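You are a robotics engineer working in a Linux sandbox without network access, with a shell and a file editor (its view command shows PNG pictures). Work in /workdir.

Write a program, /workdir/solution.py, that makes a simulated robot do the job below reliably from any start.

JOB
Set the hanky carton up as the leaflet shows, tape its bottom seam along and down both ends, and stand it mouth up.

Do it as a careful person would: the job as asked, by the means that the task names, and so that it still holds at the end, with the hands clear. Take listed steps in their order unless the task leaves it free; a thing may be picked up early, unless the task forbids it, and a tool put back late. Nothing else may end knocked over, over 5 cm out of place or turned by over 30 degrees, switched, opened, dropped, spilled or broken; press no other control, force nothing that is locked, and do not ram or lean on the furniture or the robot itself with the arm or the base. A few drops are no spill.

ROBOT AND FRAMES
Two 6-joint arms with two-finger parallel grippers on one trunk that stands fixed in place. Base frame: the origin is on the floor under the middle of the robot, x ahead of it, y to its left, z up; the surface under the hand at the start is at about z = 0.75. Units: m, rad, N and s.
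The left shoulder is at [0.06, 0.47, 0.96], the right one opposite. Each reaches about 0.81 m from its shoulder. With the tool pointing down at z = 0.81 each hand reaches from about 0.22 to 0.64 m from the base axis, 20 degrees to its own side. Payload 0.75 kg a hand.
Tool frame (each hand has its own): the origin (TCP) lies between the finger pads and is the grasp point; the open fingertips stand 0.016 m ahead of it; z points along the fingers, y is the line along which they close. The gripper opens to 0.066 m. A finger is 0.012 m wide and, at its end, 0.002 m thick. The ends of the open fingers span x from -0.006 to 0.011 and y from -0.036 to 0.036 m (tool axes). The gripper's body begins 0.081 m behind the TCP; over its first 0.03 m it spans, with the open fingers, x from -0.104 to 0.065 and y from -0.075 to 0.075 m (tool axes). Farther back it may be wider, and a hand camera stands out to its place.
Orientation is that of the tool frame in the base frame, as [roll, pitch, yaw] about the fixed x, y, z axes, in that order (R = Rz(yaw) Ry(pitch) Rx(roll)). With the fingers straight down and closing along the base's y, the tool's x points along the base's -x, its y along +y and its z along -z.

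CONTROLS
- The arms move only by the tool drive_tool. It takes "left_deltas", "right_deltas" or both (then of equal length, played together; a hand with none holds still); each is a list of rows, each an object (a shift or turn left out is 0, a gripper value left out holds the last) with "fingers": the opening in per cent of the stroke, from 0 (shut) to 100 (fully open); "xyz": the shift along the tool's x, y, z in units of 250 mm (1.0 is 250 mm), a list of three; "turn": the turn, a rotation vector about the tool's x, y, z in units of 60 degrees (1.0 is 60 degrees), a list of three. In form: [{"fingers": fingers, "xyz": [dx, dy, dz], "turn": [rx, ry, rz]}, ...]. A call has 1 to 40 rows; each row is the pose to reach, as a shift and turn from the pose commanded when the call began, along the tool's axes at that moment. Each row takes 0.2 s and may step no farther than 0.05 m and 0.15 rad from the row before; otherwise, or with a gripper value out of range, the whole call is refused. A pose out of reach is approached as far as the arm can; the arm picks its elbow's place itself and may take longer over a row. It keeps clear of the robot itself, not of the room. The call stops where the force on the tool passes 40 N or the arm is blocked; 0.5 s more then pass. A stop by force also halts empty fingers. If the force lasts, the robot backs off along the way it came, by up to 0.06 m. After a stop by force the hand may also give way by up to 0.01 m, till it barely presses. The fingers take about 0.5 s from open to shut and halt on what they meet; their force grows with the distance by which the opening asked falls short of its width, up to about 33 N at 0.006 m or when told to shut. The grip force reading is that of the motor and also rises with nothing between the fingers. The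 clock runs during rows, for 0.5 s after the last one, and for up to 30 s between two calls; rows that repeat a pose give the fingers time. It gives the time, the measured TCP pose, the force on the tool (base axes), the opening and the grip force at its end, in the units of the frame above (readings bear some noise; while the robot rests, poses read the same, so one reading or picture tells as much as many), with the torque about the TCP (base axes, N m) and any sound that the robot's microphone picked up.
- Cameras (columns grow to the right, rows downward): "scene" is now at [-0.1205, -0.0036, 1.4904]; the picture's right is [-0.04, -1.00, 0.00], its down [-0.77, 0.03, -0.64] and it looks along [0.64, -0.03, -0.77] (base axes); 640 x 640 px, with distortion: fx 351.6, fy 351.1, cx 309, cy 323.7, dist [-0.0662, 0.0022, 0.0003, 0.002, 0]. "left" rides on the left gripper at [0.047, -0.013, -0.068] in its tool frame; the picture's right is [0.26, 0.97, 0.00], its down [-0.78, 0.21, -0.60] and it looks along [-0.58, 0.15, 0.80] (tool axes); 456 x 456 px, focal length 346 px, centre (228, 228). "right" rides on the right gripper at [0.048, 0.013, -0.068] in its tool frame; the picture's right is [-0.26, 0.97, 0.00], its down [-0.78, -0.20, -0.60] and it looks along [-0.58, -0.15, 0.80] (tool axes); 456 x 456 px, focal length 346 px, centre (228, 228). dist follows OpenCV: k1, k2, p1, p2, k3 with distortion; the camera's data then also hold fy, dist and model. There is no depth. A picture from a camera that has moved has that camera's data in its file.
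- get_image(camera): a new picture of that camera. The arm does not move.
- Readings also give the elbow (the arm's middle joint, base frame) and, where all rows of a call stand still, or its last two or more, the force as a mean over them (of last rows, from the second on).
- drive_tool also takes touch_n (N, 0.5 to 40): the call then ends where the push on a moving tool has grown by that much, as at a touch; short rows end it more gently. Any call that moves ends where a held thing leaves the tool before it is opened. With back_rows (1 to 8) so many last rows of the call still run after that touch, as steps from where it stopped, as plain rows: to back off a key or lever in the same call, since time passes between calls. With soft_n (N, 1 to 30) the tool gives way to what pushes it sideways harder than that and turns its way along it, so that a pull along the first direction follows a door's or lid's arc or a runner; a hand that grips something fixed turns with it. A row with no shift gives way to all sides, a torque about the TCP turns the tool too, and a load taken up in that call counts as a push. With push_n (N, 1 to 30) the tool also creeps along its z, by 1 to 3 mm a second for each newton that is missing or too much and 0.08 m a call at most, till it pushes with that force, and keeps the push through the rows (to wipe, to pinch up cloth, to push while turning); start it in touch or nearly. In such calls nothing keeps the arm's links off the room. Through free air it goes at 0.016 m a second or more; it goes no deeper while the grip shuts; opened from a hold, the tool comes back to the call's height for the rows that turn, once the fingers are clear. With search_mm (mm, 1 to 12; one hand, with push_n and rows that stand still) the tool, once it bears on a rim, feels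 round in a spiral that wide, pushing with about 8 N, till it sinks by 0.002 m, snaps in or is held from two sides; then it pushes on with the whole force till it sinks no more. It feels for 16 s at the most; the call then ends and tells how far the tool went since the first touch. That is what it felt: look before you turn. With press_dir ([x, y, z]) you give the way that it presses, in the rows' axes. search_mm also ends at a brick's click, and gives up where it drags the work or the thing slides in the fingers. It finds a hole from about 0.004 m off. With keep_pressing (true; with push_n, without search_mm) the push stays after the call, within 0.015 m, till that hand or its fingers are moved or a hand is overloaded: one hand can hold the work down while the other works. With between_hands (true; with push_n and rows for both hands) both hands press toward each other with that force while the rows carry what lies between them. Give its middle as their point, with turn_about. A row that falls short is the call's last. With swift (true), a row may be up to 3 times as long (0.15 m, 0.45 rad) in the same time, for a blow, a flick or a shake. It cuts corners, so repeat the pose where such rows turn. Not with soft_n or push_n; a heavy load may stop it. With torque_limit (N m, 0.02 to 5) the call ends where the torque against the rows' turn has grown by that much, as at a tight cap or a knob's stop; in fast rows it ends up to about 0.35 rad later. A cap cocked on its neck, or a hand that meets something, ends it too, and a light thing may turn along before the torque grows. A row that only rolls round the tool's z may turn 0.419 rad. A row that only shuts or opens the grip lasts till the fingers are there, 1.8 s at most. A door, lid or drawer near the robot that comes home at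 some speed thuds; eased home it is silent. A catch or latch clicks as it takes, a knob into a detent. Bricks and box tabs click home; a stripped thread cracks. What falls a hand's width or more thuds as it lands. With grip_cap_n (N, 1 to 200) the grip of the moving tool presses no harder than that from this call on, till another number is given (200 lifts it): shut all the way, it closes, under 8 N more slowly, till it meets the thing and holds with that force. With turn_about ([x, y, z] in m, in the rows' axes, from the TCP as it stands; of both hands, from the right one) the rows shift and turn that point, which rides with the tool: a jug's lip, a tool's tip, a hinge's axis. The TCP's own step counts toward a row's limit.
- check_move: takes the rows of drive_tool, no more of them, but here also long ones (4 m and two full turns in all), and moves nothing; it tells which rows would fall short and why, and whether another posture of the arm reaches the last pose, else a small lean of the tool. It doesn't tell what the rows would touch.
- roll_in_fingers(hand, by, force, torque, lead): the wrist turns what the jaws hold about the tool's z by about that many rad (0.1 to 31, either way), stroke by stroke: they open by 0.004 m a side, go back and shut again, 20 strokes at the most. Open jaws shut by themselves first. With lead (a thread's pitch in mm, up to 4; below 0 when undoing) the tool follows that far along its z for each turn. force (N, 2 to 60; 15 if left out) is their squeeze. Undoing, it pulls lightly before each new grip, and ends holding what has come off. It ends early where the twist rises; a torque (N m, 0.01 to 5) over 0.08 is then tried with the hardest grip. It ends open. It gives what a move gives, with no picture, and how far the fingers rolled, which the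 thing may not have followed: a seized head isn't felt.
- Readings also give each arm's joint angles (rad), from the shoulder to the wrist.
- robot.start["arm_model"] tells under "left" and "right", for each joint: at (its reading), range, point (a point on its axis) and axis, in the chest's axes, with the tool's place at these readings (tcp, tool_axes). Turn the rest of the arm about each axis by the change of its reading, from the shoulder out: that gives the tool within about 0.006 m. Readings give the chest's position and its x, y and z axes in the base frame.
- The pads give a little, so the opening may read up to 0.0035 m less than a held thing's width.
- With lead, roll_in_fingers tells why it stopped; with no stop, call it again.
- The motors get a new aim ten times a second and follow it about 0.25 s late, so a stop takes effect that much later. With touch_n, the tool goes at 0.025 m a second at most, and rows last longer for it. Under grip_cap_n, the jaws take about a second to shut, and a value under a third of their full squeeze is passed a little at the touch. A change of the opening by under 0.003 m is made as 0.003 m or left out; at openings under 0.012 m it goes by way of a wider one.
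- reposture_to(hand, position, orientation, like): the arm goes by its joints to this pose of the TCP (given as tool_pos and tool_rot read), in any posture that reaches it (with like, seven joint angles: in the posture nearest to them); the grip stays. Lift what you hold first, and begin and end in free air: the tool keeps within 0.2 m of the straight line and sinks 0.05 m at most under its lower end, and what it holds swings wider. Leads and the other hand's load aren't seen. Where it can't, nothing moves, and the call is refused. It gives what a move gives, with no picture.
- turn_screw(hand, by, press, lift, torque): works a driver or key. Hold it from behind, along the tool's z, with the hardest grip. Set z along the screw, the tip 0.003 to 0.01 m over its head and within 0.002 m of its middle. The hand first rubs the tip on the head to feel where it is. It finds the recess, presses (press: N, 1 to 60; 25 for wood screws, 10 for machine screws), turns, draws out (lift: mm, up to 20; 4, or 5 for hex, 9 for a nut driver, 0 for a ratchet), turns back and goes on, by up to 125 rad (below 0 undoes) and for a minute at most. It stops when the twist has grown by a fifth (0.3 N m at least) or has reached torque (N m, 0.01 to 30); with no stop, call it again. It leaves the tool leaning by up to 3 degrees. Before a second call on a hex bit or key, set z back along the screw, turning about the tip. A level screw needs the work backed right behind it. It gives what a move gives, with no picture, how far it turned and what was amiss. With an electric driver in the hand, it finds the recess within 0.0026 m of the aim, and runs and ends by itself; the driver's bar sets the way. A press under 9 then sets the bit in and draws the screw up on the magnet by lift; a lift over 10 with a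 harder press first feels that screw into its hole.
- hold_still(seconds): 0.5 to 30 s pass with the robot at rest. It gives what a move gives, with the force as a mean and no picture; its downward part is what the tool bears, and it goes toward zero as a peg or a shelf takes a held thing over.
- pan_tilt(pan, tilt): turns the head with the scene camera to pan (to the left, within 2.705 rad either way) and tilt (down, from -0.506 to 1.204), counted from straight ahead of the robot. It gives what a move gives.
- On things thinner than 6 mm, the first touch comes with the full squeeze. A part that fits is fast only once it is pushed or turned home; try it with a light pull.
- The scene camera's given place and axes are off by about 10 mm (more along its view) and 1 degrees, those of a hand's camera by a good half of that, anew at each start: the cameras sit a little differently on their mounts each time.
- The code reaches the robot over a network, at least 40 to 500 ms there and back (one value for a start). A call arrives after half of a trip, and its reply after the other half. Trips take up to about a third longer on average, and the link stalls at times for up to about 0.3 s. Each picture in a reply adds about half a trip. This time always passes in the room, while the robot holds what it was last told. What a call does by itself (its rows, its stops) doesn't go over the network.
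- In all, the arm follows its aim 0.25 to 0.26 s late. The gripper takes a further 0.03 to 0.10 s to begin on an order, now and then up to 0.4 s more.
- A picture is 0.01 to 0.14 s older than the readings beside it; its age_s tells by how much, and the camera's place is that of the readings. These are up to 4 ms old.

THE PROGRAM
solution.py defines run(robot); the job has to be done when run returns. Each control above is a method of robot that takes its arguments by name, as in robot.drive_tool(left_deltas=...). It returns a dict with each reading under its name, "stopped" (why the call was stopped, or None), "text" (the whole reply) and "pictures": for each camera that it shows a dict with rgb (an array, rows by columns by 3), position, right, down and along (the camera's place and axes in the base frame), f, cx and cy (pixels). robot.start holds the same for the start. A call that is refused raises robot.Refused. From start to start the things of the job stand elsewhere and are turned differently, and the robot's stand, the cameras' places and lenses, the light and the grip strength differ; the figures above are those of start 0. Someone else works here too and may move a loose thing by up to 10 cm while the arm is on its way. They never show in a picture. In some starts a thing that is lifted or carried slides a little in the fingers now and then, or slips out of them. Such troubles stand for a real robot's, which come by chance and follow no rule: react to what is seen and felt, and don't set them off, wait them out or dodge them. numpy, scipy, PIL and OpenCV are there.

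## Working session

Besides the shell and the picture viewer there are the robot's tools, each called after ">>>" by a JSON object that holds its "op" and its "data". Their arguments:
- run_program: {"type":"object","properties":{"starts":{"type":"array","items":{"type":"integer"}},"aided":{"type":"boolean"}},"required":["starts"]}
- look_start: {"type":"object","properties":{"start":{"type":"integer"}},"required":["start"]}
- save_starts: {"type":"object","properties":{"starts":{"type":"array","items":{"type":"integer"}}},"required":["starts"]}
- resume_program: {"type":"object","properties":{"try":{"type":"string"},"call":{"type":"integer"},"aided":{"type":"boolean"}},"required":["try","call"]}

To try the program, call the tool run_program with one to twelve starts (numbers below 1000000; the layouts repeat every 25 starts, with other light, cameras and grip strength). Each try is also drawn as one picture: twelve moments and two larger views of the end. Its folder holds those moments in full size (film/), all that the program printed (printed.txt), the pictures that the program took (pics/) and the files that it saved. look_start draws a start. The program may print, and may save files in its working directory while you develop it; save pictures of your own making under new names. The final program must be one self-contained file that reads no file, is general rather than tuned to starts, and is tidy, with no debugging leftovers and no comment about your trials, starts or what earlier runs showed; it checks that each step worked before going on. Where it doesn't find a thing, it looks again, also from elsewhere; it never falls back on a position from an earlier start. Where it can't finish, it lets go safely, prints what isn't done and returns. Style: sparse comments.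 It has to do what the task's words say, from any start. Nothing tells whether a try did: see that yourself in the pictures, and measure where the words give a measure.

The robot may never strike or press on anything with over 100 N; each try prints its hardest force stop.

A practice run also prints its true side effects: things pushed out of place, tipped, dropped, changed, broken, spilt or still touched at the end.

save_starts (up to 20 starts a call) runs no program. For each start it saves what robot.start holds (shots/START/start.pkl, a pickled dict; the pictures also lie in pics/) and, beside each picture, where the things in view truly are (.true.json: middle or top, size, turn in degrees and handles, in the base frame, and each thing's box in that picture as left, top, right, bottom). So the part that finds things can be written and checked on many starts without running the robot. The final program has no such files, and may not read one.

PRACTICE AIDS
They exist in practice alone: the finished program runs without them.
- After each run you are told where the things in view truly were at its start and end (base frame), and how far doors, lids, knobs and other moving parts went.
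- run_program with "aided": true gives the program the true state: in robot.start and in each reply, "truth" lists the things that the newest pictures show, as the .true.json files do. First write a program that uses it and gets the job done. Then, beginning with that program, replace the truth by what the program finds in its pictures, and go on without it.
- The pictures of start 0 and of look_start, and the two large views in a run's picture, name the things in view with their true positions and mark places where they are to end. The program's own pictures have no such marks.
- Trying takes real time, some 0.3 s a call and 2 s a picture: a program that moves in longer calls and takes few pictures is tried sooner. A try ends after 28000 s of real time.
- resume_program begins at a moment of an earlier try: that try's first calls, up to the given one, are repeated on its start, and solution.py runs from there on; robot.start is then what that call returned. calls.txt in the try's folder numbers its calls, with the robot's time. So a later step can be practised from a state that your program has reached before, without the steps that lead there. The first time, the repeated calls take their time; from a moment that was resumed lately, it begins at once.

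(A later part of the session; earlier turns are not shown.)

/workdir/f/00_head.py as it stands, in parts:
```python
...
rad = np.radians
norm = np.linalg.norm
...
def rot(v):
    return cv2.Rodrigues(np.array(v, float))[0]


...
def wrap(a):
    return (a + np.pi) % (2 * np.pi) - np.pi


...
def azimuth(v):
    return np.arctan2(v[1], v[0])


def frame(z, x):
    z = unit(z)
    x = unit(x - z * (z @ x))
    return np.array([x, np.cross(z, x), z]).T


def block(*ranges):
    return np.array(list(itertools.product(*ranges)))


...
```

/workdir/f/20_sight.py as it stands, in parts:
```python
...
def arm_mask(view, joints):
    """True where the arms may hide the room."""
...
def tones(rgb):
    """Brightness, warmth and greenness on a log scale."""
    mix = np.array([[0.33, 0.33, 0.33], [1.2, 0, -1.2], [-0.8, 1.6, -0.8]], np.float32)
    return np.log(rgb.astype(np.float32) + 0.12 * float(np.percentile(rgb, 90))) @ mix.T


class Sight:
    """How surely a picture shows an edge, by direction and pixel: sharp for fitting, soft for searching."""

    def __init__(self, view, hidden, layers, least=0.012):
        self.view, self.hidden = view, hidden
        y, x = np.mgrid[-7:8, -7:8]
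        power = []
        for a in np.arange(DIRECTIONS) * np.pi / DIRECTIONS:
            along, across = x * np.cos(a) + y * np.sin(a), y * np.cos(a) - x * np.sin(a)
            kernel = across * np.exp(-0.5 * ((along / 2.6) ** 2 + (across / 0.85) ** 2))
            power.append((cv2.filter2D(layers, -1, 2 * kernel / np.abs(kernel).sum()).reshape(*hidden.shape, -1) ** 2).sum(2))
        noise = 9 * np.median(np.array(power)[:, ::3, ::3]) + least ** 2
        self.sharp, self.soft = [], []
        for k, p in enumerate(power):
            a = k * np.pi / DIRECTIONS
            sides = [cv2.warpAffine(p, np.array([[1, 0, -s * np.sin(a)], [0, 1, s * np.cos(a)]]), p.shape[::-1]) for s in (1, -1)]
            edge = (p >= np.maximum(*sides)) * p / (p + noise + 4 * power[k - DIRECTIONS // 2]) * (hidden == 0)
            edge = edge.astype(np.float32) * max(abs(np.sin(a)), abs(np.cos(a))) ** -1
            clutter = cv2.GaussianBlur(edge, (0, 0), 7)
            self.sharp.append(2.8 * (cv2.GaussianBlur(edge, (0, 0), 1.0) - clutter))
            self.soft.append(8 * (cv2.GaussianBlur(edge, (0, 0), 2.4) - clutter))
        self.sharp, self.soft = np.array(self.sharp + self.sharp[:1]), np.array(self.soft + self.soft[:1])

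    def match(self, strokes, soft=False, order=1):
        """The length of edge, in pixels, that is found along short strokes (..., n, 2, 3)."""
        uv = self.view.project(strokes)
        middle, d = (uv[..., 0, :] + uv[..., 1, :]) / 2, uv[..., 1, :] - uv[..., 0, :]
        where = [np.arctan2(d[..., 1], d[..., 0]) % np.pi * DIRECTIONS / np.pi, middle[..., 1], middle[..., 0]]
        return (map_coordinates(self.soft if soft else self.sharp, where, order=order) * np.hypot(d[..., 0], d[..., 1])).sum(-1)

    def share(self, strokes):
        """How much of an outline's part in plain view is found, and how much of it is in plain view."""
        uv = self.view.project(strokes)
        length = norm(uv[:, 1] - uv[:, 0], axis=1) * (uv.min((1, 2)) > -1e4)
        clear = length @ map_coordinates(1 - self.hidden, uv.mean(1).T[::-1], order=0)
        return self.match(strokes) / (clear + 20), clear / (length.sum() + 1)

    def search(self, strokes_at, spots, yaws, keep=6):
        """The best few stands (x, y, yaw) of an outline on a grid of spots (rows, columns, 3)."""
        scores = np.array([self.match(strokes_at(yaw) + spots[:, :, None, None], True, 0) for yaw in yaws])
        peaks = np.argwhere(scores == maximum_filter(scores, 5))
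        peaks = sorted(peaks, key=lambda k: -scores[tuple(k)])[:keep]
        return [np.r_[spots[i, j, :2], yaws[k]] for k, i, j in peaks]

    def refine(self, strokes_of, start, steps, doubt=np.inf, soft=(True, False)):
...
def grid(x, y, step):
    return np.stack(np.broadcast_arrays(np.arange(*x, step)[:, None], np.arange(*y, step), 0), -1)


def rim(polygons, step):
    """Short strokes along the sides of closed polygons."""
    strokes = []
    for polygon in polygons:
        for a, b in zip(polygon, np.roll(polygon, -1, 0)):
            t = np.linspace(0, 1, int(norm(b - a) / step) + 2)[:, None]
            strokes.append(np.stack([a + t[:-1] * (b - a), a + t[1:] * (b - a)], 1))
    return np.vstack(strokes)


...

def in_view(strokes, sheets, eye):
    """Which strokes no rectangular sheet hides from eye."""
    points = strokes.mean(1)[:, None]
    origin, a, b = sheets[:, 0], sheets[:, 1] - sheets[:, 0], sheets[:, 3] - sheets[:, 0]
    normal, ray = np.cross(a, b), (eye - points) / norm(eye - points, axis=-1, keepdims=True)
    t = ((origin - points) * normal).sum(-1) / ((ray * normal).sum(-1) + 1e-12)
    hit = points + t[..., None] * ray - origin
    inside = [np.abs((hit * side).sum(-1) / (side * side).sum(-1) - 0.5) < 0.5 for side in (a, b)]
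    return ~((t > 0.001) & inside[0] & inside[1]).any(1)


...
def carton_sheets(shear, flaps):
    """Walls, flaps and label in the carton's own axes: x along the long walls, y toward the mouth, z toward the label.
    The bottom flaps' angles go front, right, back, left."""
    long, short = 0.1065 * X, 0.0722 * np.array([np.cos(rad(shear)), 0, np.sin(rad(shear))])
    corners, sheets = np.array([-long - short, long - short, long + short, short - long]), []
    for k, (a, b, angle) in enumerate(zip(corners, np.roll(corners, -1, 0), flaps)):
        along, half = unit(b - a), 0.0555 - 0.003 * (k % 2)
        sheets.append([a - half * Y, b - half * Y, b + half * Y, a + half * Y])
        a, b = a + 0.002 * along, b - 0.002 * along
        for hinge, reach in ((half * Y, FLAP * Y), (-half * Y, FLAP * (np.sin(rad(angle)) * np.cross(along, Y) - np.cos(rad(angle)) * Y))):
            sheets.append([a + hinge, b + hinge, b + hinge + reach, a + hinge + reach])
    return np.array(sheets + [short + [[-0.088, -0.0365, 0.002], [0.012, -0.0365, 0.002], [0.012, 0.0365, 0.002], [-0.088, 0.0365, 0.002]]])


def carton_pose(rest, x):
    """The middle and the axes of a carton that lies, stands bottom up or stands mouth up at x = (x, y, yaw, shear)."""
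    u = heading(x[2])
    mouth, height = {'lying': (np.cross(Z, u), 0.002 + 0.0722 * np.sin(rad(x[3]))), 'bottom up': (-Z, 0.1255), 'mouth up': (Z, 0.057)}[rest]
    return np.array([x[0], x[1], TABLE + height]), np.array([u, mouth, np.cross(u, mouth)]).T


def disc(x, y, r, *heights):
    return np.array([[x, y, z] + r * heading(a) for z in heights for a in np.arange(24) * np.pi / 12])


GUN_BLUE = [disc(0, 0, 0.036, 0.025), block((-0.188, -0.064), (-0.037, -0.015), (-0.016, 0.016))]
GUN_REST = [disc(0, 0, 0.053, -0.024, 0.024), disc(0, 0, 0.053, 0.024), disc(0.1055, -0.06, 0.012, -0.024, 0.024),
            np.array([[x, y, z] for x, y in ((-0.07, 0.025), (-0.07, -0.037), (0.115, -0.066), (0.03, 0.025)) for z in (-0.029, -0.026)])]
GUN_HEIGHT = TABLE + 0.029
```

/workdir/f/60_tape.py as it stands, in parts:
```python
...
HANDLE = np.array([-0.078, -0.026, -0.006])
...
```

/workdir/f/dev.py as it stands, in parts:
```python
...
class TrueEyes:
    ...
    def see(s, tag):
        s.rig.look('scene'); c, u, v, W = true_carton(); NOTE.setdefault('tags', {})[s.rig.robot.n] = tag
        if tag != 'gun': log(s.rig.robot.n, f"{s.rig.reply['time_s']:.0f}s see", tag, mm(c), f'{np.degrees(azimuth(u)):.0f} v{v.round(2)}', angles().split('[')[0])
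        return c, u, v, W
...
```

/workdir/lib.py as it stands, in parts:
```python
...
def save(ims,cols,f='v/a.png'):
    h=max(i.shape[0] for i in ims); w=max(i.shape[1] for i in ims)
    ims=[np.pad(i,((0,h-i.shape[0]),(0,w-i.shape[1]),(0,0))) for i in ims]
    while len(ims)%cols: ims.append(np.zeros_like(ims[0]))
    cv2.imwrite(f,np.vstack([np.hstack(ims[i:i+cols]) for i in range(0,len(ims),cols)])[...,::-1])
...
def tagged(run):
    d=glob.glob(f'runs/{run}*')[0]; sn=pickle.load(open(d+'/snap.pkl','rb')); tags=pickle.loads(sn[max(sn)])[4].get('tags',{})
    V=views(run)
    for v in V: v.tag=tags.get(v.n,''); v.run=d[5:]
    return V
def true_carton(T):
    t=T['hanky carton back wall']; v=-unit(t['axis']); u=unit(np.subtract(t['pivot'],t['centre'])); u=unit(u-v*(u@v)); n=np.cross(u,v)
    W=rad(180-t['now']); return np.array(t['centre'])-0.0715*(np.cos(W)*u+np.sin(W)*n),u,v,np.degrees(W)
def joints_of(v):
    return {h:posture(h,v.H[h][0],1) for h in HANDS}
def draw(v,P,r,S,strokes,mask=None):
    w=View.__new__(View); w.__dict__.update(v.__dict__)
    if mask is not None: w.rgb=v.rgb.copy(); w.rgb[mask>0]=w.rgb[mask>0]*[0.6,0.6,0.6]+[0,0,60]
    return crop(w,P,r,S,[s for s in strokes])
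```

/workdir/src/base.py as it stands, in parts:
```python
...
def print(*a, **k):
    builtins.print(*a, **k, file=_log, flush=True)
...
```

View /workdir/v/a.png

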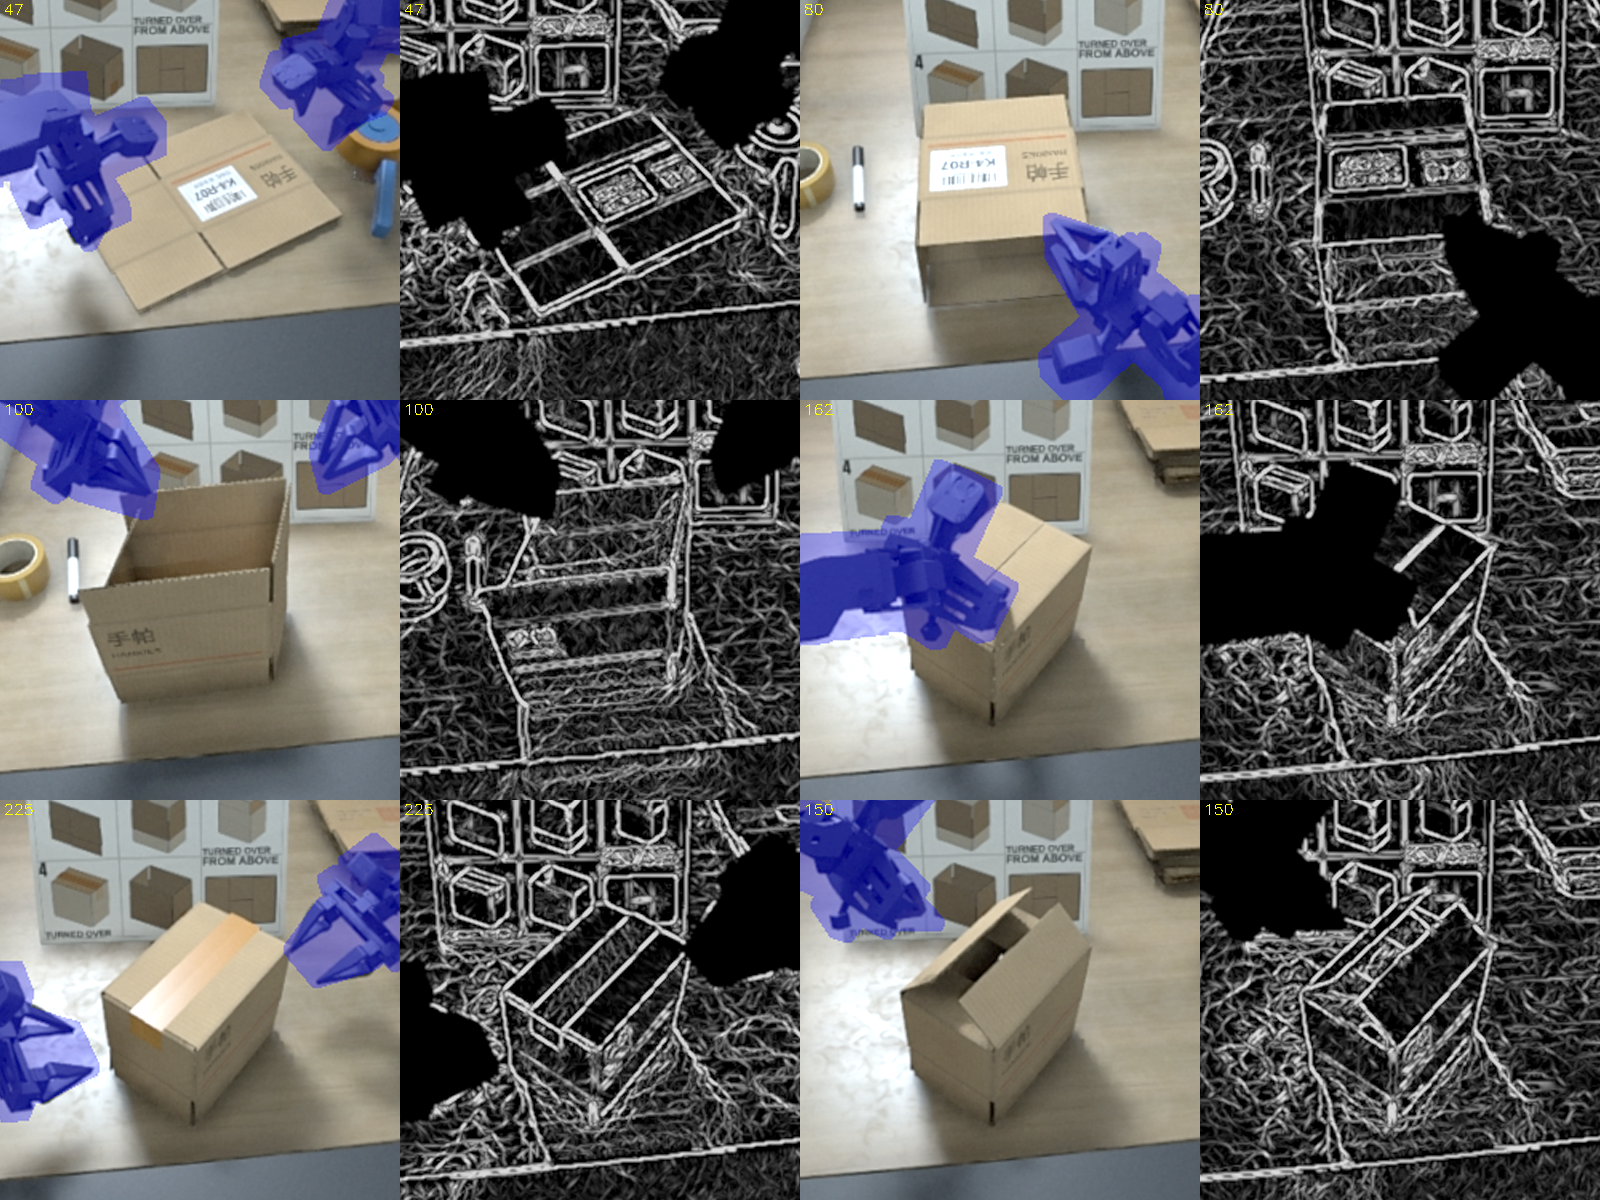

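```bash
cd /workdir && python3 - <<'E'
p='f/20_sight.py'; s=open(p).read()
a=s.index('def rim('); b=s.index('def in_view(')
s=s[:a]+'''def strokes_along(lines, step):
    strokes = []
    for line in lines:
        for a, b in zip(line, line[1:]):
            t = np.linspace(0, 1, int(norm(b - a) / step + 0.01) + 2)[:, None]
            strokes.append(np.stack([a + t[:-1] * (b - a), a + t[1:] * (b - a)], 1))
    return np.vstack(strokes)


def silhouettes(solids, eye):
    """The closed outlines of convex solids as seen from eye."""
    axes = frame(solids[0].mean(0) - eye, [0.3, 0.5, 0.7])
    rays = [(solid - eye) @ axes for solid in solids]
    hulls = [cv2.convexHull((d[:, :2] / d[:, 2:]).astype(np.float32), returnPoints=False)[:, 0] for d in rays]
    return [solid[np.r_[hull, hull[0]]] for solid, hull in zip(solids, hulls)]


'''+s[b:]
s=s.replace("sheets.append([a + hinge, b + hinge, b + hinge + reach, a + hinge + reach])","sheets.append([a + hinge, a + hinge + reach, b + hinge + reach, b + hinge])")
s=s.replace('''    return np.array(sheets + [short + [[-0.088, -0.0365, 0.002], [0.012, -0.0365, 0.002], [0.012, 0.0365, 0.002], [-0.088, 0.0365, 0.002]]])
''','''    label = short + block((-0.088, 0.012), (-0.0365, 0.0365), (0.002,))
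    return np.array(sheets + [label[[0, 1, 3, 2]], label[[3, 2, 0, 1]]])
''')
s=s.replace('''def disc(''','''def carton_strokes(rest, x, flaps, step, eye=None):
    """The carton's edges; with an eye, also which of them it can see."""
    middle, axes = carton_pose(rest, x)
    sheets = middle + carton_sheets(x[3], flaps) @ axes.T
    strokes = strokes_along(sheets, step)
    return strokes if eye is None else (strokes, in_view(strokes, sheets, eye))


def fit_carton(sight, rest, shear, flaps, spots, yaws, folding):
    """Gives how well it is seen, (x, y, yaw, shear) and the flaps' angles; these are sought only while it is being folded."""
    eye, centre = sight.view.p, spots.mean((0, 1))

    def visible(x, flaps, step):
        strokes, shown = carton_strokes(rest, x, flaps, step, eye)
        return strokes[shown]

    def polish(x, flaps, **options):
        shown = carton_strokes(rest, x, flaps, 0.009, eye)[1]
        return sight.refine(lambda x: carton_strokes(rest, x, flaps, 0.009)[shown], x, [0.005, 0.005, 0.03, 3 * (shear > 5)], **options)

    def judged(x, flaps):
        return sight.match(visible(x, flaps, 0.009)), x, flaps

    stands = sight.search(lambda yaw: visible([*centre[:2], yaw, shear], flaps, 0.03) - centre, spots, yaws)
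    fits = sorted((judged(polish(np.r_[stand, shear], flaps), flaps) for stand in stands), key=lambda fit: -fit[0])
    _, x, flaps = fits[0]
    for _ in range(2 * folding):
        for k in range(4):
            flaps = max((judged(x, np.where(np.arange(4) == k, angle, flaps)) for angle in range(-15, 120 if k % 2 else 93, 3)),
                        key=lambda fit: fit[0])[2]
        x = polish(x, flaps)
    return sight.share(visible(x, flaps, 0.009)), x, flaps


def disc(''')
s+='''

def fit_lying_gun(sight, spots):
    """Finds the blue hub and handle; gives how well they are seen, and (x, y, yaw)."""
    def outline(x, step=0.008):
        origin, G = np.array([x[0], x[1], GUN_HEIGHT]), rot(Z * x[2])
        return origin, G, strokes_along(silhouettes(GUN_BLUE, (sight.view.p - origin) @ G), step)

    def placed(x, local):
        return [x[0], x[1], GUN_HEIGHT] + local @ rot(Z * x[2]).T

    centre, fits = spots.mean((0, 1)), []
    for x in sight.search(lambda yaw: placed([0, 0, yaw], outline([*centre[:2], yaw], 0.025)[2]), spots, rad(np.arange(-180, 180, 8)), 3):
        local = outline(x)[2]
        x = sight.refine(lambda x: placed(x, local), x, [0.005, 0.005, 0.05])
        fits.append((sight.match(placed(x, local)), sight.share(placed(x, local)), x))
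    return max(fits, key=lambda fit: fit[0])[1:]


def fit_held_gun(sight, origin, G):
    """Starts from where the gun should be; it may have turned between the fingers."""
    def moved(x):
        turned = G @ rot(x[3:])
        return origin + G @ (HANDLE + x[:3]) - turned @ HANDLE, turned

    def strokes(x):
        origin, turned = moved(x)
        return origin + local @ turned.T

    local = strokes_along(silhouettes(GUN_BLUE + GUN_REST, (sight.view.p - origin) @ G), 0.008)
    tries = block(np.arange(-0.016, 0.017, 0.004), (0,), np.arange(-0.012, 0.013, 0.004), (0,), rad(np.arange(-12, 31, 2)), (0,))
    x = tries[np.argmax(sight.match(np.array([strokes(x) for x in tries]), True, 0))]
    for soft in (True, False):
        local = strokes_along(silhouettes(GUN_BLUE + GUN_REST, (sight.view.p - moved(x)[0]) @ moved(x)[1]), 0.008)
        x = sight.refine(strokes, x, [0.003] * 3 + [0.02] * 3, np.array([3, 0.3, 3, 0.5, 3, 0.5]), (soft,))
    return sight.share(strokes(x)), moved(x)
'''
s=s.replace("def __init__(self, view, hidden, layers, least=0.012):","def __init__(self, view, hidden, layers, least=0.04):")
open(p,'w').write(s)
E
cat > ev.py <<'E'
from lib import *
import time
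def flaps_true(T): return np.array([T.get(f'hanky carton {n} bottom flap',{}).get('now',0) for n in ('front','right','back','left')])
def cases(runs,tags):
    for r in runs:
        last=None
        for v in tagged(r):
            if v.name=='scene' and v.tag in tags and 'hanky carton back wall' in v.T: yield v
def test(v,least=0.04,show=False):
    c,u,m,W=true_carton(v.T); yaw=azimuth(u); fl=flaps_true(v.T); rs=np.random.RandomState(v.n)
    if v.tag=='box' and (m[2]>-0.999 or W<60) or v.tag=='tube' and W<60: return
    t=time.time(); S=Sight(v,arm_mask(v,joints_of(v)),tones(v.rgb),least); g=c[:2]+rs.uniform(-0.08,0.08,2)
    sp=grid((g[0]-0.12,g[0]+0.12),(g[1]-0.12,g[1]+0.12),0.008); ys=yaw+rad(np.arange(-40,41,5)+rs.uniform(-20,20))
    if v.tag=='flat': r=fit_carton(S,'lying',2,np.zeros(4),grid((0.28,0.66),(-0.36,0.3),0.01),rad(np.arange(-180,180,5)),False); rest='lying'
    elif v.tag=='tube': r=fit_carton(S,'lying',86,np.zeros(4),sp,ys,False); rest='lying'
    elif v.tag=='box': r=fit_carton(S,'bottom up',87,np.array([0,27,54,90])[np.abs(fl[:,None]-[0,27,54,90]).argmin(1)],sp,ys,True); rest='bottom up'
    else: r=fit_carton(S,'mouth up',89,np.full(4,90),sp,ys,False); rest='mouth up'
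    (q,clear),x,f=r
    print(v.run,v.n,v.tag,f'q{q:.2f} c{clear:.2f} d{((x[:2]-c[:2])*1000).round(0)} yaw{np.degrees(wrap(x[2]-yaw)):.1f} W{x[3]-W:.0f}',(f-fl).round(0) if v.tag=='box' else '',f'{time.time()-t:.0f}s',flush=True)
    st,sh=carton_strokes(rest,x,f,0.03,v.p); return draw(v,c,125,400,st[sh])
if __name__=='__main__':
    ims=[test(v) for v in cases(sys.argv[1].split(','),sys.argv[2].split(','))]; save([i for i in ims if i is not None][:12],4)
E
python3 ev.py 065_start1 flat,tube,box,end
```

```text
065_start1 30 flat q0.47 c1.00 d[8. 2.] yaw0.1 W0  14s
065_start1 45 flat q0.47 c1.00 d[8. 2.] yaw0.2 W0  14s
065_start1 47 flat q0.46 c0.81 d[8. 4.] yaw0.4 W0  14s
065_start1 78 tube q0.39 c1.00 d[5. 2.] yaw0.3 W1  3s
065_start1 80 tube q0.40 c0.86 d[6. 2.] yaw0.4 W2  3s
065_start1 100 box q0.32 c0.96 d[3. 0.] yaw0.8 W0 [ 6.  3.  1. -2.] 6s
065_start1 115 box q0.37 c0.95 d[2. 2.] yaw0.2 W2 [5. 1. 1. 3.] 6s
065_start1 127 box q0.33 c0.95 d[1. 1.] yaw0.9 W1 [ 5. -4. 44.  2.] 5s
065_start1 136 box q0.47 c0.98 d[7. 1.] yaw1.5 W-1 [ 2.  2.  1. -1.] 4s
065_start1 150 box q0.58 c1.00 d[8. 2.] yaw1.5 W-0 [ 5.  2. -0. -7.] 4s
065_start1 162 box q0.54 c0.67 d[8. 2.] yaw1.2 W-0 [ -0. -46.  -0.  -4.] 4s
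065_start1 216 box q0.50 c1.00 d[7. 3.] yaw0.9 W-1 [-78. -49. -57.  -7.] 5s
065_start1 223 box q0.50 c1.00 d[7. 3.] yaw0.9 W-1 [-78. -50. -57.  -7.] 5s
065_start1 225 box q0.49 c0.98 d[7. 3.] yaw1.0 W-1 [-78. -50. -57.  -7.] 5s
065_start1 247 end q0.33 c1.00 d[0. 2.] yaw-1.4 W-1  4s
```

```bash
cd /workdir; ls; wc -l f/*.py m/*.py *.py | grep -v solution.py | head -80
```

```text
L
LL
S
__pycache__
ba.pkl
ba.py
build.py
chk.py
chk2.py
chk3.py
chk4.py
design.py
dry.py
ds.py
ev.py
f
f_old1
fitk.py
fitm.py
fk2.py
gp.py
ko.py
ko2.py
lib.py
lst.py
m
mk.sh
mock.py
mont.py
ov.py
pics
pt.py
qs.py
runs
shots
show.py
solution.py
src
start0
t.py
tl.py
tp.py
v
vis.py
   235 f/00_head.py
   215 f/10_rig.py
   214 f/20_sight.py
   131 f/50_open.py
   147 f/55_fold.py
   154 f/60_tape.py
    45 f/70_flip.py
   121 f/80_job.py
   127 f/dev.py
     4 m/a.py
    25 m/a_old.py
     3 m/b.py
     5 m/c.py
    12 m/d.py
    56 ba.py
     7 build.py
    30 chk.py
    26 chk2.py
    23 chk3.py
    36 chk4.py
    44 design.py
    10 dry.py
    11 ds.py
    22 ev.py
    16 fitk.py
    33 fitm.py
     2 fk2.py
    23 gp.py
    20 ko.py
    14 ko2.py
    60 lib.py
    11 lst.py
    56 mock.py
    13 mont.py
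    18 ov.py
    11 pt.py
     8 qs.py
    17 show.py
    20 t.py
     9 tl.py
    11 tp.py
    26 vis.py
  3254 total
```

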